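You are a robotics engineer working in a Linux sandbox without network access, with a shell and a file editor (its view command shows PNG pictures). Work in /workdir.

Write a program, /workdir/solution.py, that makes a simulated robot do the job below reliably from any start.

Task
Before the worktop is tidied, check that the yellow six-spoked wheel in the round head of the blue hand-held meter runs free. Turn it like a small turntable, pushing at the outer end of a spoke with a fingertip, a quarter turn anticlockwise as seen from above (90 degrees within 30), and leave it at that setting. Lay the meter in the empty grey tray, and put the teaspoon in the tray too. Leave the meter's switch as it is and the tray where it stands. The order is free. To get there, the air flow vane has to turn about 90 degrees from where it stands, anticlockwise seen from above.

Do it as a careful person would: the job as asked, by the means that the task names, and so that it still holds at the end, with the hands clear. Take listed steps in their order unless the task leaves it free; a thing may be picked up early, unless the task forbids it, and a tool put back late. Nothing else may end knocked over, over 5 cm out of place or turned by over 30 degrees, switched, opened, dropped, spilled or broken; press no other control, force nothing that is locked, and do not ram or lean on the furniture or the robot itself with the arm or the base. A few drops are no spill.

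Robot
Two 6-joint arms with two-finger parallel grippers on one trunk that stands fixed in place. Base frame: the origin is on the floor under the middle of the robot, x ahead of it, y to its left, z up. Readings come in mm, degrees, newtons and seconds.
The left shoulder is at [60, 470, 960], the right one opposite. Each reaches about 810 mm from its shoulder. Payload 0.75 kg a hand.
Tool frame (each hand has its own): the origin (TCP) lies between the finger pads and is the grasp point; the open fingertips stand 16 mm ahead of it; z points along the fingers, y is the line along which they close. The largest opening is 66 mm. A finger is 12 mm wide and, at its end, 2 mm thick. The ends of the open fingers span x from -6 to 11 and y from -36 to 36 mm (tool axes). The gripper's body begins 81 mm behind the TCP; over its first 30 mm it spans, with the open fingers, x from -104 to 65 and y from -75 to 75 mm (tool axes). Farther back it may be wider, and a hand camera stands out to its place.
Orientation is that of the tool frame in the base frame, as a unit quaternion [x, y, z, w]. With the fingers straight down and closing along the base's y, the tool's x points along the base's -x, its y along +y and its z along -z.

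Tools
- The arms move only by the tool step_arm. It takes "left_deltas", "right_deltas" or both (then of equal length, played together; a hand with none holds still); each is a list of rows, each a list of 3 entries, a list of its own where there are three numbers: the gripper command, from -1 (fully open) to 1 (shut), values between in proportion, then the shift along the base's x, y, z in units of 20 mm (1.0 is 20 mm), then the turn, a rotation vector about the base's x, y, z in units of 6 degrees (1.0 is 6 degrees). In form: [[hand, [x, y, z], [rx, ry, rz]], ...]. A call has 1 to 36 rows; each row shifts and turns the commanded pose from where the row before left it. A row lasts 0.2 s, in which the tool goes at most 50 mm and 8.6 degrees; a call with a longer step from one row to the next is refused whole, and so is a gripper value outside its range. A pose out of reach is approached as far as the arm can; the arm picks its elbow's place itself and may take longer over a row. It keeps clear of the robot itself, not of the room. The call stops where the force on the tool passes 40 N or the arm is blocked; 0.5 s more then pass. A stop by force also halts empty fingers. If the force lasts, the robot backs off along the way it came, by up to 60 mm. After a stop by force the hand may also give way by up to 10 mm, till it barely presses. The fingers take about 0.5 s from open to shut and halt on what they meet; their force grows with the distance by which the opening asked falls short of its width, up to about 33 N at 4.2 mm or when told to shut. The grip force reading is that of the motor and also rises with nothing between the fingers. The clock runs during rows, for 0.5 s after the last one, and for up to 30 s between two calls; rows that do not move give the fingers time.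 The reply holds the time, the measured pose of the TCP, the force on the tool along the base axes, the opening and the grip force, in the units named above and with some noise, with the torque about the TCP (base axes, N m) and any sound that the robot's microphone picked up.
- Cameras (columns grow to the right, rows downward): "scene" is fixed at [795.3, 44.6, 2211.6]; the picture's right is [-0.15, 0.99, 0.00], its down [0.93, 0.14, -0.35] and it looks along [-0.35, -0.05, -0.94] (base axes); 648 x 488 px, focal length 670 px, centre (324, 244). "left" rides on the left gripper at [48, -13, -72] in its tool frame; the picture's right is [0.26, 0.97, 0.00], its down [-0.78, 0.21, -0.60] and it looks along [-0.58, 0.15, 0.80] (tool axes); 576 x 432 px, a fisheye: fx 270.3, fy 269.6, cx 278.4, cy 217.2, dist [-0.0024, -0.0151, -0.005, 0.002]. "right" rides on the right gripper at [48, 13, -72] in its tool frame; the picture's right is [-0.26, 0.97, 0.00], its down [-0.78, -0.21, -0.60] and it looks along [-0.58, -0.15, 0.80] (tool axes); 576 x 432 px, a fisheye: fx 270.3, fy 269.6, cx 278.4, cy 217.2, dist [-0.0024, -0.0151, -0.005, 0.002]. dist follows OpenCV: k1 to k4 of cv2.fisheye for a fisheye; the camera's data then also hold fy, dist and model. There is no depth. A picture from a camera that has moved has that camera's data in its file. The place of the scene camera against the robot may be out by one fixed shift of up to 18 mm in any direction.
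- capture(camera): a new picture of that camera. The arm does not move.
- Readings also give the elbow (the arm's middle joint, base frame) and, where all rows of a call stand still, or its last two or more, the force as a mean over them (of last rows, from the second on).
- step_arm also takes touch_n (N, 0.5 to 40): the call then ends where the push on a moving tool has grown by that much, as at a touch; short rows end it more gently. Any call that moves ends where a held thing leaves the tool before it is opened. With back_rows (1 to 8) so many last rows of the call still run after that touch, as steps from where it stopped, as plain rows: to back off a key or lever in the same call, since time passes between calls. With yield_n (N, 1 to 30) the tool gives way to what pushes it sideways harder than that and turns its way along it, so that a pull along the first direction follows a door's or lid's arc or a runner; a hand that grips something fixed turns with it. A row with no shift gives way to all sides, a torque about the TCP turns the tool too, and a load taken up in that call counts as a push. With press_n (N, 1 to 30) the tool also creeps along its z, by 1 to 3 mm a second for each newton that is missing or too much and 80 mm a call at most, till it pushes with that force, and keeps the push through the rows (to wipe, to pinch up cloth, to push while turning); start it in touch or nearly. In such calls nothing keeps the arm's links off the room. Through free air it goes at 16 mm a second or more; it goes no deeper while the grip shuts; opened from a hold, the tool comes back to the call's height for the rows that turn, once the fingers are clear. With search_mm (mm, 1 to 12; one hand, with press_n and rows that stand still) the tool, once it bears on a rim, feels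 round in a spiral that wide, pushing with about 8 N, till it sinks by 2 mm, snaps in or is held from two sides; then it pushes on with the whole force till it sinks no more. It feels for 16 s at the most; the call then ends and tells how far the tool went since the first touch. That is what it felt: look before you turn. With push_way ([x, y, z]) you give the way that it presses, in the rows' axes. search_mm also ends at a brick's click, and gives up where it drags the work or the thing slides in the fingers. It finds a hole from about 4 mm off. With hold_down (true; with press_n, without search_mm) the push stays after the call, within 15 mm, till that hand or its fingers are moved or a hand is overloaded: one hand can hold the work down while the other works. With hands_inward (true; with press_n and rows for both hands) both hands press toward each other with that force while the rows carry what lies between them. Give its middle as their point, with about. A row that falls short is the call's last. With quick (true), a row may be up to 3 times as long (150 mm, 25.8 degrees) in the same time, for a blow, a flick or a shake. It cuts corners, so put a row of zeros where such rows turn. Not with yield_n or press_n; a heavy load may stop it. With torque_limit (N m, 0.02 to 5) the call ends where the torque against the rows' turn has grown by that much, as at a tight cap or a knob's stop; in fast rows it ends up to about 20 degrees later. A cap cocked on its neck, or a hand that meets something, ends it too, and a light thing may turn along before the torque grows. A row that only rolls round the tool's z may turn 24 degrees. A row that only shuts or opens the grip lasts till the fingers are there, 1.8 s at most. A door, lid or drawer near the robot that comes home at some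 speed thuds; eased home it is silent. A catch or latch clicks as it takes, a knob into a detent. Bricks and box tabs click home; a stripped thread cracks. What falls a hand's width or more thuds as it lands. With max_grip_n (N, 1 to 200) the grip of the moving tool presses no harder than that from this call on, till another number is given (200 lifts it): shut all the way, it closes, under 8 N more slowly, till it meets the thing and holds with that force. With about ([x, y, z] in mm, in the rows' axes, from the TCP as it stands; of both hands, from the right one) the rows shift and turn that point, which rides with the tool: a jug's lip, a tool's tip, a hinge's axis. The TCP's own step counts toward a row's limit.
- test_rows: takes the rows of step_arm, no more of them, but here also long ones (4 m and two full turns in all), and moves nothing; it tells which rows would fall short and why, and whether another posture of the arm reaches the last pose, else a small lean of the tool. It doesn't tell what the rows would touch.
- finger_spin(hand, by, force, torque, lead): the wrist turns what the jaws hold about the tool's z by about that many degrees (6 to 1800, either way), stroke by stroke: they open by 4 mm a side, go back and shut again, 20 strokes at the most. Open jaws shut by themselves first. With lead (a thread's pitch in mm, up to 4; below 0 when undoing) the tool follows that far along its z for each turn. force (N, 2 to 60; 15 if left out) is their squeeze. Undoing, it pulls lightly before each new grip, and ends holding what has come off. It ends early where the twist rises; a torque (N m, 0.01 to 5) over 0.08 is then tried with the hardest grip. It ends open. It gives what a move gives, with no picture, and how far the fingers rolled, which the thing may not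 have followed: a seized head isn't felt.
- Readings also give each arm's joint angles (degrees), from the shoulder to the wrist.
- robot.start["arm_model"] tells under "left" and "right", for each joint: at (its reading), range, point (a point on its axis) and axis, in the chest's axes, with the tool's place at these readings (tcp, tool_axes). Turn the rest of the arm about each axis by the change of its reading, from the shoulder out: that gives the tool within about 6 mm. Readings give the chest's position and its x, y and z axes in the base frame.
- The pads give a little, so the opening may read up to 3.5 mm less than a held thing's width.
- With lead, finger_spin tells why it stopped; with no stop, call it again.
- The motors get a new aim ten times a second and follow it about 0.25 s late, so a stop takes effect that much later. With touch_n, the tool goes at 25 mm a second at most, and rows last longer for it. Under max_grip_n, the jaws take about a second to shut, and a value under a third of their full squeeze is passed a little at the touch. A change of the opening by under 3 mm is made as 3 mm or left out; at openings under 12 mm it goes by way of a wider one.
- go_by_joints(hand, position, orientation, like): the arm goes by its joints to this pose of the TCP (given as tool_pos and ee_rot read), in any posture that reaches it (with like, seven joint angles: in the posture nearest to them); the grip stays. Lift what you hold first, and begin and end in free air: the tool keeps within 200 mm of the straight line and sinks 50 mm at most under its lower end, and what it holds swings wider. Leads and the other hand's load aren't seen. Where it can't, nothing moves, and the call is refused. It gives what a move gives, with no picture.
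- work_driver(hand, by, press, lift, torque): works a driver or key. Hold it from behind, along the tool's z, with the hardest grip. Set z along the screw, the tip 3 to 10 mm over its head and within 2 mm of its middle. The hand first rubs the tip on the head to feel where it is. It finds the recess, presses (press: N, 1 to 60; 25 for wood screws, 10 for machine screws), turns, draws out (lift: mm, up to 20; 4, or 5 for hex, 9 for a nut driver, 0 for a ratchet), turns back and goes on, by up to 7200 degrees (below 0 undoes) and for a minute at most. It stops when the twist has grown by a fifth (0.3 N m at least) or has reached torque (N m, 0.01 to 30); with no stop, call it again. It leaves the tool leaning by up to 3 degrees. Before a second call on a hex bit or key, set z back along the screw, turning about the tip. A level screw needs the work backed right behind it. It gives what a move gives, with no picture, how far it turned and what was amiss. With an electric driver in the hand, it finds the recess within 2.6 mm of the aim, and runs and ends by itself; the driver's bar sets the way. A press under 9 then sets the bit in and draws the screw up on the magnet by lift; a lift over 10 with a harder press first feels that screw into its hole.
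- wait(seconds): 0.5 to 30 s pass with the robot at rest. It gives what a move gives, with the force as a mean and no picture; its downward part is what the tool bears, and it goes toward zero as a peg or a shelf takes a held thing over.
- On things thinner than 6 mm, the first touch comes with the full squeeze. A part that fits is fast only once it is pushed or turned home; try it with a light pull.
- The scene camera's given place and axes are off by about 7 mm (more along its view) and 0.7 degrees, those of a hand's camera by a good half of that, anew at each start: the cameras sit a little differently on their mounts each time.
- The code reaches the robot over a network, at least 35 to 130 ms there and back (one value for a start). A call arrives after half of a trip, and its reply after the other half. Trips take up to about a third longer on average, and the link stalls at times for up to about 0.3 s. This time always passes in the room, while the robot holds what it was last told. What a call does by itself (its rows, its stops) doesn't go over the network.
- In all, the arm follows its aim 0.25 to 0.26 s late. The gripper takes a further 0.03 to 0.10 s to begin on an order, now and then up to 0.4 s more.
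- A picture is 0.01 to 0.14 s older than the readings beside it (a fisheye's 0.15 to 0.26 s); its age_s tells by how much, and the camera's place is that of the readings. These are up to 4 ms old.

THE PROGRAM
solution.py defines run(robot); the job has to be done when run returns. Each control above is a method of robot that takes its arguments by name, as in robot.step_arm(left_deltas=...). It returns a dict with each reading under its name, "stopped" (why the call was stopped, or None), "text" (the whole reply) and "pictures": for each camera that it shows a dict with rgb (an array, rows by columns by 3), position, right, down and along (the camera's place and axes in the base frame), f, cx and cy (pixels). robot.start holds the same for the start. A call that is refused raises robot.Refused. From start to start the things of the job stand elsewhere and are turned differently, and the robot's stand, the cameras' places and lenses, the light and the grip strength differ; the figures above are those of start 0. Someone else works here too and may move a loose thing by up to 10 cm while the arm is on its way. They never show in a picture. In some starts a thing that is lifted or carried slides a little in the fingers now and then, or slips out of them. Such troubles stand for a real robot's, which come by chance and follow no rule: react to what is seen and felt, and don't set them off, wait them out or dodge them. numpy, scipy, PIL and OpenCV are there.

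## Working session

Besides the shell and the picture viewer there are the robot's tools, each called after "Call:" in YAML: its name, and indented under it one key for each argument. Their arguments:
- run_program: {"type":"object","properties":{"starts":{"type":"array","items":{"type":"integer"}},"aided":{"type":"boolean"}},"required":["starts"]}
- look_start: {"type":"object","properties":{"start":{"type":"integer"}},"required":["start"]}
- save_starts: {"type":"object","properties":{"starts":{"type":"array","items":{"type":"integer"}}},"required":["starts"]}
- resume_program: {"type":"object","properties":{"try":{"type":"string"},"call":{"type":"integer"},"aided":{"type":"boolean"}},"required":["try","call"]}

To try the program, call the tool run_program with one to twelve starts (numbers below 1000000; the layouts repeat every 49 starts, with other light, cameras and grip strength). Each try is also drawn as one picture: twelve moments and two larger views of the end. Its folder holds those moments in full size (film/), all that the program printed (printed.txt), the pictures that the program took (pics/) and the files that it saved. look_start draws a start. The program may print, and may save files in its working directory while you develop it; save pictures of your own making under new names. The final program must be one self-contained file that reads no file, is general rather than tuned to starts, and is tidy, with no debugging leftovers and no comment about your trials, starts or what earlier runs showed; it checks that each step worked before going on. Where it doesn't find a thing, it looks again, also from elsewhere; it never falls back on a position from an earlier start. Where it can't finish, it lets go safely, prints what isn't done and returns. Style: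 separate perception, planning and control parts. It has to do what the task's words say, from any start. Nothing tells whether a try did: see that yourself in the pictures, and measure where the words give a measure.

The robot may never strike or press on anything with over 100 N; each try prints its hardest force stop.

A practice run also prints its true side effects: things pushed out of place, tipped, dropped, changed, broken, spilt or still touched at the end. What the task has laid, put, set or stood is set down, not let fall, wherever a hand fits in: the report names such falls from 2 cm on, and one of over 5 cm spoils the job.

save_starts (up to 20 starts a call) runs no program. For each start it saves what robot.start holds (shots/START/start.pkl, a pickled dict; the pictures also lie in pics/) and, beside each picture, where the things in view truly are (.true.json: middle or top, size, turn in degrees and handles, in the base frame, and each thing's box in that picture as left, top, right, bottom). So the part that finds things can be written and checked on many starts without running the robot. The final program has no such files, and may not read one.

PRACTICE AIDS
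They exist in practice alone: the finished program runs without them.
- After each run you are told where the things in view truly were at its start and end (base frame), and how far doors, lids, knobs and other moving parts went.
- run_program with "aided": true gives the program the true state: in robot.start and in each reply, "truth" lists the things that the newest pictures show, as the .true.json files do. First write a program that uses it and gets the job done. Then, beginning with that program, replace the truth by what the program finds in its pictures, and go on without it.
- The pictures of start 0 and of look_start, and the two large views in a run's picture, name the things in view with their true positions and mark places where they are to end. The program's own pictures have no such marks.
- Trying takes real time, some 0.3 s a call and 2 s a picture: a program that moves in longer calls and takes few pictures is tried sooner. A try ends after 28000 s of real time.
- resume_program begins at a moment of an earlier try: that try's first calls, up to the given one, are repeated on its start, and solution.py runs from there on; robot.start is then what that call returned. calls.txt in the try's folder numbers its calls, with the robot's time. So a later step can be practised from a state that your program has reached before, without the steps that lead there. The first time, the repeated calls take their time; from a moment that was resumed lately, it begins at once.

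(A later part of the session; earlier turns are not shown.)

```bash
cd /workdir && cat src/b_view.py
```

```text
# ======================================================================================
# Perception
# ======================================================================================

class View:
    """A picture with its camera's pose, and the part of it that nothing known hides."""

    def __init__(self, picture, camera=None):
        if camera is None:
            axes = np.array([picture["right"], picture["down"], picture["along"]]).T
            camera = pose(picture["position"], Rotation.from_matrix(axes).as_matrix())
        self.picture, self.camera = picture, camera
        self.fisheye = picture.get("model") == "fisheye"
        self.focal = np.array([picture["f"], picture.get("fy", picture["f"])])
        self.centre = np.array([picture["cx"], picture["cy"]])
        self.rgb = cv2.GaussianBlur(np.asarray(picture["rgb"], np.float32), (0, 0), 0.7)
        rows, columns = self.rgb.shape[:2]
        self.free = np.zeros((rows, columns), np.uint8)
        self.free[4:-4, 4:-4] = 1
        if self.fisheye:
            self.free &= cv2.circle(np.zeros_like(self.free), (columns // 2, rows // 2), int(0.478 * columns), 1, -1)

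    def project(self, points):
        local = apply(inverse(self.camera), points)
        if not self.fisheye:
            return self.centre + self.focal * local[..., :2] / local[..., 2:]
        radius = np.maximum(np.hypot(local[..., 0], local[..., 1]), 1e-9)
        angle = np.minimum(np.arctan2(radius, local[..., 2]), 1.5)
        bent = angle * np.polyval([*self.picture["dist"][::-1], 1.0], angle ** 2)
        return self.centre + self.focal * local[..., :2] * (bent / radius)[..., None]

    def scale(self, point):
        """Pixels to a millimetre at a point."""
        return self.focal[0] / np.linalg.norm(point - self.camera[:3, 3], axis=-1)

    def covered_by(self, points):
        """The part of the picture that a convex body with these corners covers."""
        hull = cv2.convexHull(self.project(points).round().astype(np.int32))
        return cv2.fillConvexPoly(np.zeros_like(self.free), hull, 1)

    def hide(self, points):
        self.free = self.free & ~cv2.dilate(self.covered_by(points), np.ones((5, 5)))

    def floor_of(self, tray):
        """This view with all but the tray's floor left out."""
        view, (x, y) = copy.copy(self), TRAY_INSIDE - 3
        for height in (TRAY_FLOOR, TRAY_TOP):
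            view.free = view.free & self.covered_by(apply(tray, border(-x, x, -y, y, [height], 20)))
        return view

    def hide_fingers(self, tool, opening):
        for sign, height in itertools.product((1, -1), range(0, 80, 10)):
            piece = apply(tool, np.r_[finger_corners(height, opening, sign), finger_corners(height + 10, opening, sign)])
            if apply(inverse(self.camera), piece)[:, 2].min() > 8:
                self.hide(piece)

    def hide_thing(self, shape, frame):
        self.hide(apply(frame, np.concatenate([border(*box[:4], (0, box[4]), 20) for box in shape.boxes])))

    def at(self, image, points):
        """An image's values where these points appear."""
        pixels = np.clip(self.project(points) + 0.5, 0, np.array(image.shape[1::-1]) - 1).astype(int)
        return image[pixels[..., 1], pixels[..., 0]]

    def sees(self, points):
        return self.at(self.free, points) > 0

    @cached_property
    def wood(self):
        """The worktop's colour in this picture."""
        red, green, blue = self.rgb.transpose(2, 0, 1)
        warmth = (red - blue) / (red + blue + 8)
        wooden = (warmth > 0.1) & (warmth < 0.45) & (green > 50)
        return np.median(self.rgb[wooden], 0) if wooden.sum() > 500 else np.array([150.0, 124.0, 90.0])

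    @cached_property
    def tint(self):
        """Blueness beside the worktop: wood is near 0, grey near 0.5, blue over 1, yellow under -1."""
        logs = np.log((self.rgb + 6) / (self.wood + 6))
        return logs[..., 2] - logs[..., 0]

    @cached_property
    def shade(self):
        """Brightness beside the worktop's."""
        return self.rgb[..., 1] / self.wood[1]

    @cached_property
    def woodiness(self):
        return ramp(self.tint, 0.34, 0.18) * ramp(self.tint, -0.8, -0.5)


class Pattern:
    """What a thing looks like. Each part is (points, an image that should be 1 where they appear,
    weight). The first few parts (round_parts) lie round the anchor, however the thing is turned."""

    def __init__(self, view, anchor, parts, round_parts=1):
        self.view, self.anchor, self.round_parts = view, np.asarray(anchor, float) * [1, 1, 0], round_parts
        self.parts = [(points, np.where(view.free, image, np.nan), weight) for points, image, weight in parts]

    def likeness(self, frames, unseen, parts=None):
        """How well the picture fits each pose, from 0 to 1; unseen is what a hidden point counts."""
        return np.prod([np.nan_to_num(self.view.at(image, apply(frames, points)), nan=unseen).mean(-1) ** weight
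                        for points, image, weight in self.parts[:parts]], axis=0)

    def refine(self, guess, spread, unseen=0.5):
        """The best pose near a guess, and its likeness. spread is how far off the guess may be, in
        shifts along and turns about its own axes."""
        random, spread = np.random.default_rng(0), np.asarray(spread, float)
        changes = random.uniform(-1, 1, (3000, 6))
        for _ in range(7):
            frames = nudged(guess, changes * spread)
            scores = self.likeness(frames, unseen)
            order = np.argsort(-scores * np.exp(-0.03 * (changes ** 2).sum(1)))
            best = changes[order[:30]]
            scatter = 1.5 * np.cov(best.T) + 1e-4 * np.eye(6)
            changes = np.r_[best, random.multivariate_normal(best.mean(0), scatter, 500)]
        return frames[order[0]], scores[order[0]]

    def search(self, spots, avoid=(), unseen=0.25):
        """The best pose with the anchor near one of the spots and away from the poses to avoid,
        and its likeness."""
        spots = spots[self.view.sees(spots) & (self.view.scale(spots) > 0.3)]
        if not len(spots):
            return None, 0.0
        scores = self.likeness(pose(spots - self.anchor), unseen, self.round_parts)
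        spots = spots[np.argsort(-scores)[:min((scores >= 0.5 * scores.max()).sum() + 100, 2500)]]
        frames = (pose(spots)[:, None] @ flat_pose(0, 0, np.arange(0, 360, 6.0), 0)).reshape(-1, 4, 4)
        frames = frames @ pose(-self.anchor)
        scores = np.concatenate([self.likeness(some, unseen) for some in np.array_split(frames, 30)])
        for place in avoid:
            scores[distance(frames, place) < 35] = 0
        found = []
        for _ in range(3):
            frame = frames[scores.argmax()]
            scores[distance(frames, frame) < 35] = 0
            found.append(self.refine(frame, [8, 8, 10, 0, 0, 6], unseen))
        return max(found, key=lambda result: result[1])


def meter_pattern(view, glare=0.0):
    """glare is how much a wheel counts that the light has robbed of its colour."""
    blue, yellow = ramp(view.tint, 0.62, 0.9), glare + (1 - glare) * ramp(view.tint, -0.25, -0.55)
    angles = np.arange(0, 360, 20.0)
    wheel = HUB + np.concatenate([radius * heading(angles + radius) for radius in (4, 9, 13)])
    ring = HUB * [1, 1, 0] + [0, 0, RING_TOP] + 25.7 * heading(angles)
    body = grid((-82, -70, -58, -46, -34, -18, 17, 28), (-21, -15, 15, 21), [BODY[4]])
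    around = np.r_[border(-95, 95, -33, 33, (0, 24), 24), grid((-9, 0, 8), (-17, -6, 6, 17), [BODY[4]])]
    return Pattern(view, HUB, [(wheel, yellow, 1), (ring, ramp(view.tint, 0.3, 0.8), 0.7), (body, blue, 1),
                               (around, 1 - blue, 1)], 2)


def toppled_pattern(view):
    """The meter on its side shows as a plain blue bar."""
    blue = ramp(view.tint, 0.62, 0.9)
    top = grid((-25, -10, 10, 25, -80, -65, -45, 45, 65, 80), (-7, 0, 7), (28, 48))
    return Pattern(view, (0, 0, 0), [(top[:24], blue, 1), (top[24:], blue, 1),
                                     (border(-100, 100, -32, 32, (10, 50), 20), 1 - blue, 1)])


def tray_sides(eye):
    """Each side of the tray: the ends of its rim, its outward direction and whether an eye at this
    point of the tray's frame sees the wall from outside."""
    corners = np.r_[TRAY_OUTSIDE, TRAY_TOP] * np.array([[1, -1, 1], [1, 1, 1], [-1, 1, 1], [-1, -1, 1]])
    for index, outward in enumerate(heading(np.arange(0, 360, 90.0))):
        yield corners[[index, (index + 1) % 4]], outward, (eye - corners[index]) @ outward > 0


def tray_pattern(view, guess=None):
    grey = ramp(view.shade, 0.27, 0.42) * ramp(view.shade, 1.25, 1.0) * (1 - view.woodiness)
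    floor = np.concatenate([radius * heading(np.arange(0, 360, 30.0)) for radius in (25, 60)]) + [0, 0, TRAY_TOP]
    eye = np.zeros(3) if guess is None else apply(inverse(guess), view.camera[:3, 3])
    inside, around = [], []
    for ends, outward, facing in tray_sides(eye):
        rim = np.linspace(*ends, 10)[1:-1]
        for margin in (3, 9, 15):
            inside.extend(rim - margin * outward)
            around.extend(rim * [1, 1, not facing] + margin * outward)
    return Pattern(view, (0, 0, 0), [(floor, 0.4 + 0.6 * grey, 1), (np.array(inside), 1 - view.woodiness, 3),
                                     (np.array(around), view.woodiness, 1)])


def steel_on_wood(view, window):
    """Polished steel lacks the colour of the wood round it."""
    ground = cv2.medianBlur(view.rgb.astype(np.uint8), window).astype(np.float32)
    red, blue = ground[..., 0], ground[..., 2]
    wood_red, _, wood_blue = view.wood
    on_wood = (red - blue) / (red + blue + 8) > 0.3 * (wood_red - wood_blue) / (wood_red + wood_blue + 8)
    colour = np.maximum(red - blue, 0.15 * (wood_red - wood_blue))
    return ramp((view.rgb[..., 0] - view.rgb[..., 2]) / colour, 0.88, 0.5) * on_wood


def steel_in_tray(view, window):
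    """Polished steel shows as streaks that are lighter than the floor on both sides."""
    light = np.log(view.rgb[..., 1] + 15)
    darkest = ndimage.minimum_filter(np.where(view.free, light, np.inf), window // 3)
    floor = ndimage.maximum_filter(np.where(view.free, darkest, 0), window // 3)
    return ramp(ndimage.grey_closing((light - floor) * view.free, window // 12), 0.18, 0.38)


def spoon_pattern(view, near, tray=None):
    """The spoon near a point on the worktop, or in a tray."""
    window = 2 * int(np.clip(30 * view.scale(near), 8, 60)) + 1
    view = view if tray is None else view.floor_of(tray)
    steel = (steel_on_wood if tray is None else steel_in_tray)(view, window) * ramp(np.abs(view.tint), 1.1, 0.8)
    angles, xs = np.arange(0, 360, 20.0), np.linspace(-67, 20, 16)
    bowl = BOWL + np.concatenate([share * BOWL_HALF * heading(angles) for share in (0.4, 0.85)])
    middle = np.c_[xs, 0 * xs, np.interp(xs, (-70, 0, 25), (2, 11, 10))]
    width = np.outer(np.interp(xs, (-40, 10), (4.2, 2.1)), (0, 1, 0))
    handle = np.r_[middle - 0.5 * width, middle + 0.5 * width]
    around = np.r_[middle + width + (0, 4, 0), middle - width - (0, 4, 0), grid((-75, -80), (-2, 2), [2]),
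                   BOWL + (BOWL_HALF + (4, 4, 0)) * heading(np.arange(-150, 151, 20.0))]
    plain = (1 - steel) * (view.woodiness if tray is None else 1)
    return Pattern(view, BOWL, [(bowl, steel, 1), (handle, steel, 1), (around, plain, 2)])


class Outline:
    """Points on a thing's edges, each with the edge's direction, its outward side and the
    index of the picture channel that drops across it."""

    def __init__(self):
        self.points, self.tangents, self.outward = np.empty((3, 0, 3))
        self.channel = np.empty(0, int)

    def add(self, points, tangents, outward, channel):
        self.points = np.r_[self.points, points]
        self.tangents = np.r_[self.tangents, np.broadcast_to(tangents, points.shape)]
        self.outward = np.r_[self.outward, np.broadcast_to(outward, points.shape)]
        self.channel = np.r_[self.channel, np.full(len(points), channel)]

    def add_line(self, start, end, outward, channel, count):
        start, end = np.asarray(start, float), np.asarray(end, float)
        shares = np.linspace(0.12, 0.88, count)[:, None]
        self.add(start + shares * (end - start), unit(end - start), outward, channel)

    def in_picture(self, view, frame):
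        """Pixels of the points, and the outward normals of the edges there."""
        pixels = view.project(apply(frame, self.points))
        along = view.project(apply(frame, self.points + 0.1 * self.tangents)) - pixels
        normals = unit(along[:, ::-1] * [1, -1])
        outward = view.project(apply(frame, self.points + 0.1 * self.outward)) - pixels
        return pixels, normals * np.where((normals * outward).sum(1) < 0, -1, 1)[:, None]

    def profiles(self, channels, pixels):
        """Channel values at pixels, which are indexed by the outline's points first."""
        values = np.zeros(pixels.shape[:-1])
        for index in np.unique(self.channel):
            chosen = pixels[self.channel == index]
            values[self.channel == index] = ndimage.map_coordinates(
                channels[index], [chosen[..., 1], chosen[..., 0]], order=1, mode="nearest")
        return values


def fit_outline(view, channels, model, showing, spread, reaches, contrast):
    """Fit a model to the picture's edges.

    model(change) gives an outline and its pose, showing(outline, pose) the points that are in sight.
    spread is the change to be expected in each parameter, reaches are the search distances in
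    pixels, round by round. Returns the change and which points lie on an edge.
    """
    spread = np.asarray(spread, float)
    change = np.zeros(len(spread))

    def pixels_at(values):
        outline, frame = model(values)
        return view.project(apply(frame, outline.points))

    for reach in reaches:
        outline, frame = model(change)
        pixels, normals = outline.in_picture(view, frame)
        offsets = np.arange(-reach - 0.75, reach + 0.76, 0.25)
        values = outline.profiles(channels, pixels[:, None] + offsets[:, None] * normals[:, None])
        drops, offsets = values[:, :-6] - values[:, 6:], offsets[3:-3]
        best = (drops * (1 - 0.4 * (offsets / reach) ** 2)).argmax(1)
        near = np.abs(offsets - offsets[best, None]) <= 1.5
        peak = np.where(near, drops, 0).max(1)
        weights = np.where(near, np.maximum(drops - 0.7 * peak[:, None], 0), 0)
        misses = (weights * offsets).sum(1) / np.maximum(weights.sum(1), 1e-9)
        found = showing(outline, frame) & (peak > contrast) & (np.abs(misses) < reach - 0.25)
        slopes = np.stack([((pixels_at(change + 0.01 * step) - pixels) * normals).sum(1) / 0.01
                           for step in np.eye(len(spread))], 1)
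        step, noise = np.zeros(len(spread)), max(0.5, reach / 4)
        for _ in range(6):
            trust = found / (noise ** 2 + (misses - slopes @ step) ** 2)
            step = np.linalg.solve(slopes.T @ (slopes * trust[:, None]) + np.diag(spread ** -2),
                                   slopes.T @ (trust * misses) - change / spread ** 2)
        change = change + step
    return change, found & (np.abs(misses - slopes @ step) < 1.0)


def edge_scores(view, channels, outline, frames, showing, limit):
    """How well the outline lies on edges at each of several nearby poses."""
    _, normals = outline.in_picture(view, frames[len(frames) // 2])
    pixels = view.project(apply(frames, outline.points)).swapaxes(0, 1)
    drops = (outline.profiles(channels, pixels - 2 * normals[:, None])
             - outline.profiles(channels, pixels + 2 * normals[:, None]))
    return np.clip(drops[showing], -limit, limit).mean(0) / limit


def nominal_mount(side):
    position, right, along = (np.array(vector) for vector in CAMERA_MOUNT[side])
    return pose(position, Rotation.from_matrix(np.c_[right, np.cross(along, right), along]).as_matrix())


def measure_mount(picture, side):
    """The hand camera's pose in the tool frame, from the outline of the open fingers.
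    Also returns the share of that outline that was found."""
    outline = Outline()
    heights = np.linspace(1.5, 24, 14)[:, None]
    for sign in (1, -1):
        pad = sign * (FULL_OPENING / 2 - TIP_INSET)
        for corner, slope, outward in (([TIP_X[1], sign * 35.3, TIP_Z], [0.21, sign * 0.42, -1], [1, 0, 0]),
                                       ([TIP_X[0], pad, TIP_Z], [-0.35, sign * 0.1, -1], [-1, -sign, 0])):
            outline.add(corner + heights * slope, slope, outward, 0)
        outline.add_line([TIP_X[0] + 1, pad, TIP_Z], [TIP_X[1] - 1, pad, TIP_Z], [0, -sign, 1], 0, 7)
    view = View(picture, nominal_mount(side))
    darkness = -view.rgb.max(2)
    everywhere = np.ones(len(outline.points), bool)
    frames = pose(grid(np.arange(-9, 9.1, 0.75), np.arange(-7.5, 7.6, 0.75), np.arange(-10, 10.1, 2)))
    start = frames[edge_scores(view, [-np.log(25 - darkness)], outline, frames, everywhere, 0.6).argmax()]
    eye = view.camera[:3, 3]
    change, found = fit_outline(view, [darkness], lambda values: (outline, nudged(start, values, eye)),
                                lambda *_: everywhere, [3, 3, 3, 0.15, 0.15, 0.15], (5, 3, 2, 2), 12)
    return inverse(nudged(start, change, eye)) @ view.camera, found.mean()
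```

```bash
cd /workdir && cat src/e_kin.py src/f_plan.py
```

```text
# ======================================================================================
# Planning
# ======================================================================================

class Kinematics:
    """One arm's six moving joints, from the model that the robot gives.

    forward() and solve() deal in poses as the motors read them, all else in true poses. Between the
    two lie a turn about the TCP (skew) and a difference in height (sag), which the camera shows.
    """

    def __init__(self, start, side):
        model = start["arm_model"][side]
        chest = pose(start["chest position"], np.array(start["chest axes"]).T)
        self.moving = [i for i, (low, high) in enumerate(model["range"]) if high > low]
        self.rest = np.array(model["at"])[self.moving]
        self.limits = np.array(model["range"])[self.moving]
        self.points = apply(chest, model["point"])[self.moving]
        self.axes = unit(np.array(model["axis"])[self.moving] @ chest[:3, :3].T)
        self.tool = chest @ pose(model["tcp"], Rotation.from_matrix(np.array(model["tool_axes"]).T).as_matrix())
        self.shoulder, elbow, _, wrist = self.points[1:5]
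        self.hand_length = np.linalg.norm(self.tool[:3, 3] - wrist)
        self.upper_arm, self.forearm = np.linalg.norm(elbow - self.shoulder), np.linalg.norm(wrist - elbow)
        self.arm_length = self.upper_arm + self.forearm
        self.skew, self.sag = np.eye(3), np.zeros(3)

    def as_true(self, reading):
        return pose(reading[:3, 3] + self.sag, self.skew @ reading[:3, :3])

    def as_read(self, tool):
        return pose(tool[:3, 3] - self.sag, self.skew.T @ tool[:3, :3])

    def forward(self, joints):
        """The tool's pose, and how it shifts and turns for a degree of each joint."""
        chain, axes, points = np.eye(4), [], []
        for axis, point, rotation in zip(self.axes, self.points, turn(self.axes * (joints - self.rest)[:, None])):
            axes.append(chain[:3, :3] @ axis)
            points.append(apply(chain, point))
            chain = chain @ pose(point - rotation @ point, rotation)
        tool = chain @ self.tool
        return tool, np.c_[np.radians(np.cross(axes, tool[:3, 3] - np.array(points))), axes].T

    def solve(self, target, joints):
        """Joint angles for a tool pose, near the given ones."""
        joints = np.array(joints, float)
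        for _ in range(40):
            tool, slopes = self.forward(joints)
            error = np.r_[target[:3, 3] - tool[:3, 3], turn_between(tool, target)]
            step = np.linalg.solve(slopes.T @ slopes + 1e-4 * np.eye(6), slopes.T @ error)
            joints += step * min(1, 20 / max(np.abs(step).max(), 1e-9))
            if np.abs(step).max() < 1e-3:
                break
        return joints

    def wrist(self, tools):
        """Where the wrist is, seen from the shoulder."""
        return tools[..., :3, 3] - self.sag - self.hand_length * tools[..., :3, 2] @ self.skew - self.shoulder

    def slack(self, tools):
        """How far the arm is from being stretched straight at these tool poses."""
        return self.arm_length - np.linalg.norm(self.wrist(tools), axis=-1)

    def bend(self, tools):
        """The angle between the forearm and the hand at these tool poses."""
        wrist = self.wrist(tools)
        span = np.linalg.norm(wrist, axis=-1, keepdims=True)
        cosine = np.minimum((self.forearm ** 2 + span ** 2 - self.upper_arm ** 2) / (2 * self.forearm * span), 1)
        rise = np.arcsin(wrist[..., 2:] / span) - np.arccos(cosine)
        forearm = np.cos(rise) * unit(wrist * [1, 1, 0]) + np.sin(rise) * [0, 0, 1]
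        return np.degrees(np.arccos(np.clip((forearm * (tools[..., :3, 2] @ self.skew)).sum(-1), -1, 1)))

    def roll(self, tools):
        """Nearly the last joint's angle at these tool poses: 0 with the camera toward the shoulder."""
        back = self.wrist(tools) * [-1, -1, 0]
        return np.degrees(np.arctan2((back * tools[..., :3, 1]).sum(-1), (back * tools[..., :3, 0]).sum(-1)))

    def turned_for_slack(self, tools, axes, limit):
        """The poses, turned about axes through the TCP as far as it takes to reach them well, up to a limit."""
        gain = np.radians(self.hand_length) * (unit(self.wrist(tools)) * np.cross(axes, tools[..., :3, 2])).sum(-1)
        angles = np.clip(np.maximum(GOOD_SLACK - self.slack(tools), 0) * gain / (gain ** 2 + 0.5), -limit, limit)
        rotations = turn((axes * angles[..., None]).reshape(-1, 3)).reshape(axes.shape + (3,))
        return pose(tools[..., :3, 3], rotations @ tools[..., :3, :3])

    def leaned(self, tools, limit):
        """The poses, leaned toward a finger where that helps to reach them."""
        return self.turned_for_slack(tools, unit(np.cross(tools[..., :3, 1], (0, 0, 1))), limit)

    def tipped(self, tools):
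        """The poses, tipped toward the shoulder where that helps to reach them."""
        return self.turned_for_slack(tools, unit(np.cross(self.wrist(tools), (0, 0, 1))), HOVER_TIP)

    def within_reach(self, tool):
        """The pose itself or, if that is out of reach, one tipped and then drawn toward the shoulder."""
        outward = unit(self.wrist(tool) * [1, 1, 0])
        tip = max(np.clip((LEAST_SLACK - self.slack(tool)) / 3, 0, 6), self.bend(tool) - MOST_BEND)
        tool = pose(tool[:3, 3], turn(tip * np.cross(outward, (0, 0, 1))) @ tool[:3, :3])
        wrist = self.wrist(tool)
        excess = np.hypot(*wrist[:2]) - np.sqrt((self.arm_length - LEAST_SLACK) ** 2 - wrist[2] ** 2)
        return pose(-max(excess, 0) * outward) @ tool

    def path(self, start, end, step):
        """Tool poses on the straight line between two, turning the way round that the last joint allows."""
        paths = []
        for spin in wrap(yaw_of(end) - yaw_of(start)) + np.array([0, -360, 360]):
            spun = turn([0, 0, spin]) @ start[:3, :3]
            lean = turn_between(pose(rotation=spun), end)
            count = np.ceil(max(distance(start, end) / step, (abs(spin) + np.linalg.norm(lean)) / 7, 1))
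            shares = np.linspace(0, 1, int(count) + 1)[:, None]
            paths.append(pose(start[:3, 3] + shares * (end[:3, 3] - start[:3, 3]),
                              turn((shares - 1) * [0, 0, spin]) @ turn(shares * lean) @ spun))
        return next((path[1:] for path in paths if np.abs(np.diff(self.roll(path))).max() < 180), paths[0][1:])

    def lookout(self, point, height):
        """A tool pose from which the hand's camera sees a point on the worktop."""
        back = (self.shoulder - point) * [1, 1, 0]
        for away in range(0, 400, 10):
            tool = pose(np.r_[point[:2], WORKTOP_Z + height] + away * unit(back),
                        hand_down(np.degrees(np.arctan2(back[1], back[0])), min(away / 12, 20)))
            if self.slack(tool) > GOOD_SLACK:
                break
        return tool


def hand_down(yaw, pitch=0.0):
    """Tool axes with the fingers down and the camera on the side that yaw points to; pitch leans
    the hand toward that side."""
    return turn(np.multiply.outer(yaw, [0, 0, 1])) @ turn(np.multiply.outer(pitch, [0, 1, 0])) @ np.diag([1.0, -1, -1])


def finger_points(opening, signs=(1, -1)):
    return np.concatenate([finger_corners(height, opening, sign) for height in range(0, 61, 10) for sign in signs])


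def hand_points():
    return np.r_[border(-104, 65, -75, 75, [-81], 25), border(35, 65, -35, 35, [-59], 18)]


def gaps(points, obstacles):
    """For each box, how far the points are beside it and how far above it."""
    for (x0, x1, y0, y1, top), frame in obstacles:
        x, y, z = np.moveaxis(apply(inverse(frame), points), -1, 0)
        yield np.hypot(x - np.clip(x, x0, x1), y - np.clip(y, y0, y1)), z - top


def clearance(found_gaps):
    """The least distance within each set of points."""
    return reduce(np.minimum, (np.hypot(beside, np.maximum(above, 0)).min(-1) for beside, above in found_gaps), np.inf)


def ease(world, kinematics, tools, hovers, fingers, obstacles):
    """How well an arm can come down to these tool poses from the ones above them, from 0 to 1."""
    slack = np.minimum(kinematics.slack(tools), kinematics.slack(hovers))
    scores = np.sqrt(ramp(slack, LEAST_SLACK, GOOD_SLACK) * ramp(np.abs(kinematics.roll(tools)), 160, 145)
                     * ramp(kinematics.bend(hovers), MOST_BEND, MOST_BEND - 4))
    possible = scores > 0
    hand, fingers = apply(tools[possible], hand_points()), apply(tools[possible], fingers)
    scores[possible] *= (ramp(clearance(gaps(fingers, obstacles)), 0, 9) * ramp(clearance(gaps(hand, obstacles)), 2, 13)
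                         * (0.3 + 0.7 * ramp(clearance([world.clutter_gap(hand)]), 0, 12)))
    return scores


class Stroke(namedtuple("Stroke", "side finger pitch start end")):
    """A push round the wheel between two angles of the meter's frame. One finger goes inside the
    ring with its pad outward, leaning so that a corner of its tip drops between two spokes."""

    @property
    def way(self):
        return np.sign(self.end - self.start)

    def tip(self, opening):
        return np.array([np.interp(self.pitch, (-1, 1), TIP_X), -self.finger * (opening / 2 - TIP_INSET), TIP_Z])

    def tool(self, angle, height, opening=PUSH_OPENING):
        """The tool's pose in the meter's frame, with the tip at a height above the spokes."""
        axes = hand_down(angle + 90 * self.finger, self.pitch)
        return pose(HUB + PUSH_RADIUS * heading(angle) + [0, 0, height] - axes @ self.tip(opening), axes)


def plan_stroke(world, kinematics, spoke, wanted):
    """The best stroke for turning the wheel by about this much, given the angle of a spoke."""
    meter, way = world.poses[METER], np.sign(wanted)
    obstacles = world.obstacles(METER) + [(BODY, meter), (SWITCH, meter)]
    leans = {22: 1.0, 15: 0.8, 0: 0.4, -15: 0.2, -25: 0.2}
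    sweeps = np.linspace(0, wanted + 8 * way, 12)
    best = (0, None)
    for side, finger, lean, gap in itertools.product(kinematics, (-1, 1), leans, range(6)):
        start = wrap(spoke + SPOKE_PITCH * (gap + 0.5) + 5 * way * np.sign(lean))
        stroke = Stroke(side, finger, finger * way * lean, start, start)
        tools = meter @ stroke.tool(start + sweeps, 0)
        scores = ease(world, kinematics[side], tools, raised(tools, 30), finger_points(PUSH_OPENING, [finger]), obstacles)
        scores = leans[lean] * np.minimum.accumulate(scores) * np.linspace(0, 1, len(sweeps)) ** 1.5
        scores[np.abs(sweeps) < 20] = 0
        if scores.max() > best[0]:
            best = scores.max(), stroke._replace(end=start + sweeps[scores.argmax()])
    if best[1] is None:
        raise Trouble("no fingertip can get at the wheel")
    return best[1]


def grasps(shape):
    """Tool poses in a thing's frame for holding it, and how good a hold each gives."""
    grip = GRIPS[shape]
    along, flip, pitch, slant = np.array([*grid(grip.along, (0, 180), (0, 12, -12, 20, -20, 27, -27, 34), [0]),
                                          *grid(grip.along, (0, 180), (0, 20, -20), grip.slants)]).T
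    axes = turn(np.outer(slant, (1, 0, 0))) @ hand_down(flip, pitch)
    tips = apply(pose(rotation=axes), finger_corners(0, 0, 1))
    tools = pose(np.c_[np.outer(along, (1, 0)) - tips[..., :2].mean(1), grip.tip_height - tips[..., 2].min(1)], axes)
    above_it = clearance(gaps(apply(tools, hand_points()), [(box, np.eye(4)) for box in shape.boxes]))
    return tools, (ramp(above_it, 3, 12) * (1 - (pitch / 90) ** 2) * (1 - np.abs(slant) / 25)
                   * (1 - np.abs(along - grip.along[0]) / 150))


def tray_places(world, shape):
    """Poses for a thing on the tray's floor, and how good each is."""
    xs = (0, 20, -20) if shape is SPOON else (0, 4, -4)
    x, y, flip, yaw = grid(xs, np.arange(-54, 55, 6), (0, 180), (0, 8, -8, 16, -16, 24, -24)).T
    places = world.poses[TRAY] @ flat_pose(x, y, flip + yaw, TRAY_FLOOR)
    outline = apply(places, footprint(shape))
    merit = (world.over_tray(outline).all(1) * ramp(clearance(gaps(outline, world.obstacles(shape))), 4, 14)
             * (1 - np.abs(yaw) / 200) * (1 - np.abs(x) / 200))
    return places[merit > 0], merit[merit > 0]


def worktop_places(world, shape):
    """Free poses for a thing on the worktop, and how good each is."""
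    places = flat_pose(*grid(np.arange(280, 600, 25), np.arange(-400, 401, 25), np.arange(0, 360, 20)).T)
    outline = apply(places, footprint(shape))
    merit = (~world.over_tray(outline).any(1) * ramp(clearance(gaps(outline, world.obstacles(shape))), 12, 25)
             * ramp(world.at(world.room, outline).min(1), 35, 55) * ramp(world.at(world.footing, outline).min(1), 0, 15))
    return places[merit > 0], merit[merit > 0]


def ease_of_holding(world, kinematics, shape, tools, handling):
    """ease() for taking or letting go of a thing with the tool at these poses; leaning counts against it."""
    leaned = kinematics.leaned(tools, handling.lean)
    hovers = kinematics.tipped(raised(leaned, CARRY_HEIGHT))
    lean = np.degrees(np.arcsin(np.abs(leaned[..., 2, 1])))
    return (ease(world, kinematics, leaned, hovers, finger_points(handling.opening), world.obstacles(shape))
            * (1 - 0.4 * ramp(lean, 0, handling.lean)) * (lean < MOST_LEAN))


def room_for_spoon(world, kinematics, meter_places):
    """How well the spoon can go into the tray beside the meter at each of these places."""
    tray_only = copy.copy(world)
    tray_only.poses = {TRAY: world.poses[TRAY]}
    (places, merit), (holds, hold_merit) = tray_places(tray_only, SPOON), grasps(SPOON)
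    release, rooms = GRIPS[SPOON].release, []
    for arm in kinematics.values():
        scores = merit[:, None] * hold_merit * ease_of_holding(tray_only, arm, SPOON, places[:, None] @ holds, release)
        best, usable = scores.max(1), scores.any(1)
        tools = arm.leaned(places @ holds[scores.argmax(1)], release.lean)
        points = np.concatenate([apply(places, footprint(SPOON)), apply(tools, finger_points(release.opening))], 1)
        if SPOON in world.poses and arm.slack(world.poses[SPOON] @ holds).max() < GOOD_SLACK:
            best *= 0.4
        rooms.append([(best[usable] * ramp(clearance(gaps(points[usable], [(box, place) for box in METER.boxes])), 3, 13))
                      .max(initial=0) for place in meter_places])
    return np.max(rooms, 0)


def goal_places(world, kinematics, shape):
    places, merit = tray_places(world, shape)
    if shape is not SPOON and not world.in_tray(SPOON):
        merit = merit * (0.01 + room_for_spoon(world, kinematics, places))
    return places, merit


Carry = namedtuple("Carry", "score side hold place")


def plan_carry(world, kinematics, shape, goals, failed=(), stops_made=0):
    """The best way to take a thing to one of the goals, or else to a place on the worktop from
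    which a second carry gets it there. The holds of failed carries count for less."""
    holds, hold_merit = grasps(shape)
    grip = GRIPS[shape]

    def eases(places, handling, merit=np.ones(1)):
        batches = np.array_split(places[:, None] @ holds, 1 + len(places) // 200)
        return merit[:, None] * np.array([np.concatenate([ease_of_holding(world, arm, shape, tools, handling)
                                                          for tools in batches]) for arm in kinematics.values()])

    def best(scores, places):
        side, place, hold = np.unravel_index(scores.argmax(), scores.shape)
        return Carry(scores.max(), list(kinematics)[side], holds[hold], places[place])

    if not len(goals[0]):
        raise Trouble("there is no room for the %s" % shape.name)
    pick = eases(world.poses[shape][None], grip.take) * hold_merit
    for carry in failed:
        pick[list(kinematics).index(carry.side), :, np.isclose(holds, carry.hold)[:, :3, :3].all((1, 2))] *= 0.6
    put = eases(goals[0], grip.release, goals[1])
    carry = best(pick * put, goals[0])
    if carry.score < min(0.15 * 0.2 ** stops_made, 0.5 * (put * hold_merit).max()):
        stops, merit = worktop_places(world, shape)
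        if len(stops):
            between = eases(stops, grip.take, merit)
            onward = (between * hold_merit * put.max(1, keepdims=True)).max((0, 2))
            carry = max(carry, best(0.5 * pick * between * onward[:, None], stops), key=lambda option: option.score)
    if carry.score <= 0:
        raise Trouble("no arm can take the %s there" % shape.name)
    return carry


def best_goal(world, kinematics, shape, hold, goals, near):
    """The best of the goals near a pose for a thing that is held in this way."""
    places, merit = goals
    away = distance(places, near) + np.abs(wrap(yaw_of(places) - yaw_of(near)))
    scores = merit * np.exp(-away / 120) * ease_of_holding(world, kinematics, shape, places @ hold, GRIPS[shape].release)
    if scores.max() <= 0:
        raise Trouble("the %s cannot be laid down as it is held" % shape.name)
    return places[scores.argmax()]


def carry_path(world, kinematics, shape, hold, start, end):
    """Tool poses that take a held thing from one pose to another, just clear of what lies between."""
    tools = kinematics.path(start @ hold, end @ hold, 22)
    tools = kinematics.tipped(kinematics.leaned(tools, GRIPS[shape].release.lean))
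    points = apply(tools, np.r_[apply(inverse(hold), footprint(shape)), hand_points()])
    lifts = np.max([np.where(beside < 15, CARRY_MARGIN - above, 0).max(1)
                    for beside, above in [*gaps(points, world.obstacles(shape)), world.clutter_gap(points)]], 0)
    lifts = ndimage.maximum_filter1d(np.maximum(lifts, 0), 3)
    return pose(np.outer(lifts, (0, 0, 1))) @ tools
```

```bash
cd /workdir && cat src/g_arm.py; cat build.py; cat an8.py; cat ev.sh sm.sh
```

```text
# ======================================================================================
# Control
# ======================================================================================

class Arm:
    """One arm with its hand and camera.

    Friction lets each joint rest anywhere within a dead band round its command. The arm keeps
    track of where in that band each joint is (lag, from -1 to 1), and commands each move with the
    band taken up.
    """

    STILL = 0.07
    ROW_SHIFT, ROW_TURN, ROW_TIME, MAX_ROWS = 20.0, 6.0, 0.2, 36

    def __init__(self, robot, side):
        self.robot, self.side = robot, side
        self.kinematics = Kinematics(robot.start, side)
        self.mount, self.mount_share = nominal_mount(side), 0.0
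        self.lag, self.grip = np.zeros(6), -1.0
        self.read(robot.start)

    @property
    def tool(self):
        return self.kinematics.as_true(self.reading)

    def read(self, reply):
        name = self.side + "_"
        self.reading = pose(reply[name + "tool_pos"], Rotation.from_quat(reply[name + "ee_rot"]).as_matrix())
        rough = np.array(reply[name + "joint angles"])[self.kinematics.moving]
        self.joints = self.kinematics.solve(self.reading, rough)
        self.opening, self.force = reply[name + "finger_gap"], reply[name + "contact_force"]

    def play(self, commands, rests):
        """Send the steps between these joint commands as rows, and then some rows of rest."""
        poses, rows = [self.kinematics.forward(joints)[0] for joints in commands], []
        for before, after in zip(poses, poses[1:]):
            shift, rotation = after[:3, 3] - before[:3, 3], turn_between(before, after)
            count = int(max(np.linalg.norm(shift) / 48, np.linalg.norm(rotation) / 8.4)) + 1
            rows += [[self.grip, list(shift / count / self.ROW_SHIFT), list(rotation / count / self.ROW_TURN)]] * count
        rows += [[self.grip, [0, 0, 0], [0, 0, 0]]] * rests
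        for first in range(0, len(rows), self.MAX_ROWS):
            reply = self.robot.step_arm(**{self.side + "_deltas": rows[first:first + self.MAX_ROWS]})
            self.read(reply)
            if reply["stopped"]:
                self.lag = np.zeros(6)
                raise Trouble(reply["stopped"])

    def joints_for(self, tool, near):
        kinematics = self.kinematics
        return np.clip(kinematics.solve(kinematics.as_read(kinematics.within_reach(tool)), near), *kinematics.limits.T)

    def dead_band(self, tool):
        """Half the width of each joint's dead band, which depends on how far out the arm is."""
        reach = np.hypot(*self.kinematics.wrist(tool)[:2])
        shoulder, elbow = np.interp(reach, (200, 520), (0.7, 1.44)), np.interp(reach, (280, 490), (0.42, 0.15))
        return np.array([0.14, shoulder, elbow, 0.15, 0.18, 0.12])

    def follow(self, tools):
        """Move through these tool poses, one to a row. Errors grow along the way, so the end of a
        long way outward is taken from new readings."""
        if len(tools) > 7 and self.kinematics.slack(tools[-1]) < 2 * GOOD_SLACK:
            self.pass_through(tools[:-3])
            tools = tools[-3:]
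        self.pass_through(tools)

    def pass_through(self, tools):
        joints = goal = origin = self.joints
        band = self.dead_band(self.tool)
        commands, lag = [joints + self.lag * band], 0.7 * self.lag
        for tool in tools:
            goal, band = self.joints_for(tool, goal), self.dead_band(tool)
            moving = np.abs(goal - joints) > self.STILL
            taken_up = np.where(moving, np.sign(goal - joints), lag)
            origin, lag = np.where(taken_up != lag, joints, origin), taken_up
            if len(commands) == 1:
                commands.append(joints + lag * band)
            joints = np.where(moving, goal, joints)
            commands.append(joints + lag * band)
        self.play(commands, 1)
        under_way = (np.abs(lag) == 1) & ((self.joints - origin) * lag > 0.2)
        self.lag = np.where(under_way, lag, np.clip((commands[-1] - self.joints) / band, -1, 1))

    def move(self, target, speed=150.0):
        """Move the tool to a pose on a straight line."""
        self.follow(self.kinematics.path(self.tool, target, speed * self.ROW_TIME))

    def lower(self, target, firmness=11.0):
        """Go down to a pose in short steps. Returns whether the hand stalled on something, that is, fell
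        behind by more than firmness; the force readings hold too much friction to tell a light touch."""
        pressed = 0.0
        while self.tool[2, 3] > target[2, 3] + 2.5:
            waypoint = self.kinematics.path(self.tool, target, np.clip(distance(self.tool, target) / 5, 6, 10))[0]
            self.move(waypoint, 30)
            pressed = max(pressed + self.tool[2, 3] - waypoint[2, 3] - 1, 0)
            if pressed > firmness or (pressed > 2 and self.force[2] > FIRM_TOUCH):
                self.play([self.joints, self.joints_for(raised(self.tool, pressed - 1), self.joints)], 1)
                return True
        return False

    def rise(self, height):
        """Go straight up till the TCP is at least this high above the worktop."""
        lacking = WORKTOP_Z + height - self.tool[2, 3]
        if lacking > 3:
            self.move(raised(self.tool, lacking), 70)

    def park(self):
        sign = np.sign(self.kinematics.shoulder[1])
        target = pose(PARK * [1, sign, 1], hand_down(180 + 25 * sign))
        if distance(self.tool, target) > 40:
            self.rise(FREE_HEIGHT)
            self.grip = -1.0
            self.move(target, 200)

    def set_opening(self, opening, rests=4):
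        self.grip = float(np.clip(1 - 2 * opening / FULL_OPENING, -1, 1))
        self.play([], rests)

    def look(self):
        picture = self.robot.capture(camera=self.side)["pictures"][self.side]
        if self.opening > FULL_OPENING - 1 and self.mount_share < 0.97:
            mount, share = measure_mount(picture, self.side)
            if share > max(self.mount_share, 0.6):
                self.mount, self.mount_share = mount, share
        view = View(picture, self.tool @ self.mount)
        view.hide_fingers(self.tool, self.opening)
        return view

    def level(self, view, seen, height):
        """Correct the readings, and the view, by a thing that lies level at a known height.
        Returns its corrected pose."""
        in_hand = inverse(self.tool) @ seen
        self.kinematics.skew = turn(np.degrees(np.cross(seen[:3, 2], (0, 0, 1)))) @ self.kinematics.skew
        self.kinematics.sag[2] += height - (self.tool @ in_hand)[2, 3]
        view.camera = self.tool @ self.mount
        return self.tool @ in_hand
import sys,glob
parts=sorted(glob.glob('src/[a-y]_*.py'))
s=''.join(open(p).read() for p in parts).rstrip()+'\n'
open('core.py','w').write(s)
for extra in sys.argv[1:]: s+='\n\n'+open(extra).read()
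open('solution.py','w').write(s)
import glob,re,sys,numpy as np
S=[]
for r in sorted(sum((glob.glob('runs/%s_start*'%a) for a in sys.argv[1:]),[])):
    txt=open(r+'/trace.txt').read().replace('np.float64','')
    for part in txt.split('plan_stroke')[1:]:
        head=part.split('\n')[0];part=re.split(r'survey|TROUBLE',part)[0]
        k=re.search(r"side='(\w+)', finger=(-?\d), pitch=\(?(-?[\d.]+)\)?, start=\((-?[\d.]+)\), end=\((-?[\d.]+)",head)
        way=np.sign(float(k[5])-float(k[4]))
        T=np.array([[float(x) for x in m] for m in re.findall(r'wheel (-?[\d.]+) tip r([\d.]+) a(-?\d+) z(-?[\d.]+)',part)])
        if len(T)<5:continue
        for i in range(1,len(T)):
            if min(T[i,3],T[i-1,3])>7: continue
            S.append((way*(T[i,0]-T[i-1,0]),way*((T[i,2]-T[i-1,2]+180)%360-180),T[i-1,3],T[i,3],way*(T[i-1,0]-T[i-2,0]),float(k[3])*int(k[2])*way,len(T)-i,r[5:]))
A=np.array([s[:7] for s in S]);print(len(A))
for s in sorted(S,key=lambda s:-s[0])[:16]+sorted(S,key=lambda s:s[0])[:8]:print('dw %5.1f da %4.0f z %4.1f->%4.1f prev dw %5.1f lean %3.0f fromend %d %s'%s)
for k in (0,0.5,0.75,1):
    e=A[:,0]-k*A[:,1];print(k,np.percentile(e,[0,0.5,2,50,98,99.5,100]).round(0))
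#!/bin/bash
# key events of runs
for r in runs/$1_start*; do echo "== $r"; grep -h "MOVED\|plan_\|TROUBLE\|STOP\|touch_down\|SOUND\|NONE\|Error\|search_by" $r/trace.txt | grep -v "measure tray 6 " | sed 's/np.float64//g; s/  */ /g; s/\(\.[0-9]\)[0-9]*/\1/g' | cut -c1-${2:-150}; done
#!/bin/bash
# troubles, stops and moved things of runs
for r in runs/$1_start*; do echo "== $r $(grep -c plan_carry $r/trace.txt) carries, $(grep -c plan_stroke $r/trace.txt) strokes"; grep -h "MOVED\|TROUBLE\|SOUND\|NONE\|Error\|search_by" $r/trace.txt | grep -v "measure tray 6 \|MOVED \(teaspoon\|air flow meter\) \[ *-\?[0-4]\. *-\?[0-4]\. *-\?[0-4]\.\]\|meter 12 " | sed 's/np.float64//g; s/  */ /g; s/\(\.[0-9][0-9]\)[0-9]*/\1/g' | cut -c1-${2:-110} | head -${3:-12}; done
```

```bash
cd /workdir && ls runs | sed 's/_.*//' | uniq | tr '\n' ' '; python an8.py 018 019 020 021 022 023 024 025 026 027 028 029
```

```text
003 004 005 006 007 008 009 010 011 012 013 014 015 016 017 018 022 023 024 025 026 027 028 029 685
dw  33.4 da   19 z  0.4->-1.5 prev dw   4.8 lean -25 fromend 7 026_start3
dw  30.9 da   18 z -0.2-> 0.6 prev dw   0.4 lean  22 fromend 8 023_start33
dw  29.2 da   13 z  0.4->-1.8 prev dw   1.3 lean -25 fromend 7 022_start3
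dw  28.7 da   23 z  0.2->-0.2 prev dw   6.6 lean -25 fromend 7 024_start3
dw  28.1 da   24 z  1.6->-0.7 prev dw  -2.9 lean  22 fromend 7 022_start22
dw  25.4 da   19 z -0.2-> 0.5 prev dw  15.2 lean  15 fromend 4 023_start24
dw  25.2 da   24 z -0.0->-0.0 prev dw   9.8 lean  22 fromend 7 023_start28
dw  25.1 da   20 z  1.7-> 1.5 prev dw  -9.0 lean  22 fromend 3 029_start85
dw  24.5 da   11 z  0.7-> 0.7 prev dw  15.3 lean  22 fromend 6 024_start33
dw  23.2 da   23 z -0.6->-0.5 prev dw  14.8 lean  22 fromend 5 023_start26
dw  23.0 da   15 z  1.7-> 2.3 prev dw   0.4 lean  22 fromend 2 018_start9
dw  22.2 da   12 z  0.8-> 0.1 prev dw   0.7 lean  22 fromend 9 029_start62
dw  21.9 da   15 z  0.9-> 0.2 prev dw   4.5 lean  22 fromend 5 029_start85
dw  21.1 da   20 z  1.2-> 0.8 prev dw  15.7 lean  22 fromend 7 022_start20
dw  20.5 da   15 z -1.2->-0.3 prev dw   9.1 lean  22 fromend 5 023_start33
dw  20.5 da   20 z -0.8->-0.1 prev dw   8.5 lean  22 fromend 5 022_start22
dw -14.5 da   11 z  0.2-> 3.4 prev dw  -0.0 lean  22 fromend 5 026_start18
dw -14.2 da    4 z -0.1-> 2.6 prev dw   0.1 lean  22 fromend 4 026_start18
dw -11.5 da   16 z  2.6-> 4.3 prev dw -14.2 lean  22 fromend 3 026_start18
dw -10.9 da   -3 z  1.6-> 4.1 prev dw  13.6 lean  22 fromend 2 018_start4
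dw -10.5 da    4 z -0.1-> 4.4 prev dw  -0.1 lean  22 fromend 11 029_start56
dw  -9.0 da   -2 z  0.2-> 1.7 prev dw  21.9 lean  22 fromend 4 029_start85
dw  -5.7 da   -6 z  6.2->-0.2 prev dw   0.0 lean  22 fromend 10 022_start17
dw  -5.5 da    2 z  4.1->22.3 prev dw -10.9 lean  22 fromend 1 018_start4
0 [-14. -11.  -3.   8.  21.  28.  33.]
0.5 [-20. -14.  -8.   4.  13.  19.  24.]
0.75 [-24. -18. -11.   2.  11.  17.  19.]
1 [-28. -23. -16.  -0.   9.  14.  18.]
```

```bash
cd /workdir && cat trace.py; cat ed.py; cat wh.sh tr.sh
```

```text
# development only
import pickle,traceback,time
np.set_printoptions(precision=1,suppress=True,linewidth=200)
_run=run
def run(robot):
    out=open('trace.txt','w');LOG=[];MOV=[];TR={};st={'t':0,'n':0}
    def P(*a): print('%5.1f #%d'%(st['t'],st['n']),*a,file=out,flush=True)
    def watch(r):
        for t in r.get('truth',[]):
            if 'top' in t:continue
            o=TR.get(t['name']);TR[t['name']]=t
            if o and 'centre' in t and t['name'] not in ('air flow vane','air flow meter switch'):
                dd=np.array(t['centre'])-o['centre'];h=st['job'].held if 'job' in st else None
                if np.abs(dd).max()>1.5 and not(h and h.shape.name.split()[-1] in t['name']):P('  MOVED',t['name'],dd)
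    class R:
        start=robot.start;Refused=robot.Refused
        def step_arm(s,**k):
            r=robot.step_arm(**k);st['t']=r['time_s'];st['n']+=1
            sd='left' if 'left_deltas' in k else 'right';st['F']=np.array(r[sd+'_contact_force'])
            MOV.append(dict(n=st['n'],side=sd,rows=k[sd+'_deltas'],stopped=r['stopped'],**{a:r[sd+'_'+a] for a in ('tool_pos','ee_rot','contact_force','wrist_torque','finger_gap','joint angles')}))
            watch(r)
            if r['stopped']:P('  STOP',r['stopped'][:110],'F',st['F'],'gap',r[sd+'_finger_gap'])
            for l in r['text'].split('\n'):
                if 'sound' in l.lower() or 'heard' in l.lower():P('  SOUND',l)
            return r
        def capture(s,camera):
            r=robot.capture(camera=camera);st['n']+=1
            watch(r);return r
    g=globals();_m=g['measure'];_s=g['search_for']
    def truth(shape):
        t=TR.get({'meter':'air flow meter','toppled meter':'air flow meter','tray':'door kit tray','teaspoon':'teaspoon'}[shape.name])
        return '' if not t else 'TRUE %s %.0f t%s'%(np.array(t['centre']),wrap(t['yaw']+90*('meter' in shape.name)),t['tilt'])+(' w%s'%TR['air flow vane']['now'] if shape is METER and 'air flow vane' in TR else '')
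    def d(f): return '%s y%.0f t%.1f'%(f[:3,3],yaw_of(f),tilt_of(f))
    info={}
    for C in (MeterFit,TrayFit):
        def w(C=C,i=C.__init__):
            def init(s,*a): i(s,*a);info['fit']='%s %.2f'%(s.found,s.share)
            C.__init__=init
        w()
    _r=Pattern.refine
    def refine(s,*a):
        r=_r(s,*a);info['lik']=max(info.get('lik',0),round(float(r[1]),2));return r
    Pattern.refine=refine
    def measure(shape,view,guess,spread,*a):
        info.clear();r=_m(shape,view,guess,spread,*a)
        LOG.append(dict(n=st['n'],shape=shape.name,picture=view.picture,camera=view.camera,free=np.packbits(view.free),guess=guess,spread=spread,args=a,pose=None if r is None else r.pose,spoke=None if r is None else r.spoke,truth=dict(TR)))
        P(' measure',shape.name,spread[0],*info.values(),'NONE' if r is None else d(r.pose)+('' if r.spoke is None else ' spoke %.1f'%r.spoke),truth(shape));return r
    def search_for(shape,view,*a):
        info.clear();r=_s(shape,view,*a)
        if view.fisheye or r is None:LOG.append(dict(n=st['n'],shape='find'+shape.name,picture=view.picture,camera=view.camera,free=np.packbits(view.free),args=a,pose=r))
        P(' search',shape.name,*info.values(),'NONE' if r is None else d(r),truth(shape));return r
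    g['measure']=measure;g['search_for']=search_for
    def wrapf(owner,name,show=None):
        f=owner[name] if isinstance(owner,dict) else getattr(owner,name)
        def h(*a,**k):
            if not show:P(name,*[getattr(x,'name',getattr(x,'side','')) for x in a[1:]])
            try:r=f(*a,**k)
            except Trouble as e:
                if not getattr(e,'shown',0):e.shown=1;P('TROUBLE',e)
                raise
            if show:P(name,show(r,*a))
            return r
        owner.__setitem__(name,h) if isinstance(owner,dict) else setattr(owner,name,h)
    for n in ('survey','turn_wheel','stow','pick','set_down','check_tray','carry_to','search_by_hand'):wrapf(Job,n)
    wrapf(Job,'touch_down',lambda r,s,arm,t:'%s F%s slack %.0f'%(arm.tool[:3,3]-t[:3,3],st['F'],arm.kinematics.slack(arm.tool)))
    _l=Arm.lower
    def lower(s,t,*a):
        st['zs']=[s.tool[2,3]-t[2,3]];st['low']=(s,t);r=_l(s,t,*a);st['low']=None;P('  lower',r,np.array(st['zs']));return r
    Arm.lower=lower
    _pt=Arm.pass_through
    def pt(s,tools):
        _pt(s,tools)
        if st['job'].held and len(tools)>2:P('  miss',len(tools),(s.tool-s.kinematics.within_reach(tools[-1]))[:3,3])
    Arm.pass_through=pt
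    _p=Arm.play
    def play(s,*a):
        _p(s,*a)
        if st.get('low'):st['zs'].append(s.tool[2,3]-st['low'][1][2,3])
    Arm.play=play
    wrapf(Job,'check_hold',lambda r,s,arm:'gap %.1f hold %s y%.0f p%.1f thing %s slack %.0f'%(arm.opening,s.held.hold[:3,3],yaw_of(s.held.hold),np.degrees(np.arcsin(-s.held.hold[2,0])),d(arm.tool@inverse(s.held.hold)),arm.kinematics.slack(arm.tool)))
    wrapf(g,'plan_stroke',lambda r,*a:(st.__setitem__('stroke',r),r)[1])
    wrapf(g,'plan_carry',lambda r,w,*a:'%s %.2f hold %s y%.0f p%.0f place %s rel %s'%(r.side,r.score,r.hold[:3,3],yaw_of(r.hold),np.degrees(np.arcsin(-r.hold[2,0])),d(r.place),d(inverse(w.poses[TRAY])@r.place)))
    _i=Job.__init__
    def init(s,r):_i(s,r);st['job']=s
    Job.__init__=init
    _n=Wheel.note
    def note(s,*a):
        _n(s,*a);j=st['job'];k=st.get('stroke');x=''
        if k and j.arms[k.side].opening<30:
            arm=j.arms[k.side];t=apply(inverse(j.world.poses[METER])@arm.tool,k.tip(arm.opening))-HUB
            x='tip r%.1f a%.0f z%.1f F%s'%(np.hypot(*t[:2]),np.degrees(np.arctan2(t[1],t[0])),t[2],st['F'])
        if x:P('   wheel %.1f'%s.turned,x)
    Wheel.note=note
    try:_run(R())
    except Exception:
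        traceback.print_exc();traceback.print_exc(file=out)
    print('t %.0f calls %d wheel %.1f'%(st['t'],st['n'],st['job'].wheel.turned))
    for e in LOG:
        p=dict(e['picture']);p['rgb']=cv2.imencode('.png',np.asarray(p['rgb']))[1];e['picture']=p
    pickle.dump(({k:v for k,v in robot.start.items() if k!='pictures'},MOV),open('mov.pkl','wb'))
    pickle.dump(LOG,open('log.pkl','wb'))
def sub(p,a,b):
    p='/workdir/src/'+p if not p.startswith('/') else p
    s=open(p).read(); assert s.count(a)==1,(p,a[:60],s.count(a)); open(p,'w').write(s.replace(a,b))
def between(p,a,b,new):
    p='/workdir/src/'+p if not p.startswith('/') else p
    s=open(p).read(); assert s.count(a)==1,(p,a,s.count(a)); i=s.index(a); j=s.index(b,i) if b else len(s); open(p,'w').write(s[:i]+new+s[j:])
#!/bin/bash
# wheel strokes of a run
grep -h "plan_stroke\|   wheel \|measure meter 3 \|TROUBLE\|MOVED" runs/$1/trace.txt | awk '/measure meter 3 /{w=$NF; if($0~/NONE/||$0!~/spoke/)print $1,$2,"unseen",w; next} /   wheel /{print $0,w;next}{print}' | sed 's/np.float64//g; s/  */ /g; s/\(\.[0-9]\)[0-9]*/\1/g' | cut -c1-120 | head -${2:-60}
#!/bin/bash
# usage: tr.sh run_start [from] [to] : condensed trace
grep -v " search \|survey$\|carry_to \|   wheel " runs/$1/trace.txt | sed -n "${2:-1},${3:-999}p" | sed 's/np.float64//g; s/ measure//; s/  */ /g' | cut -c1-170
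```

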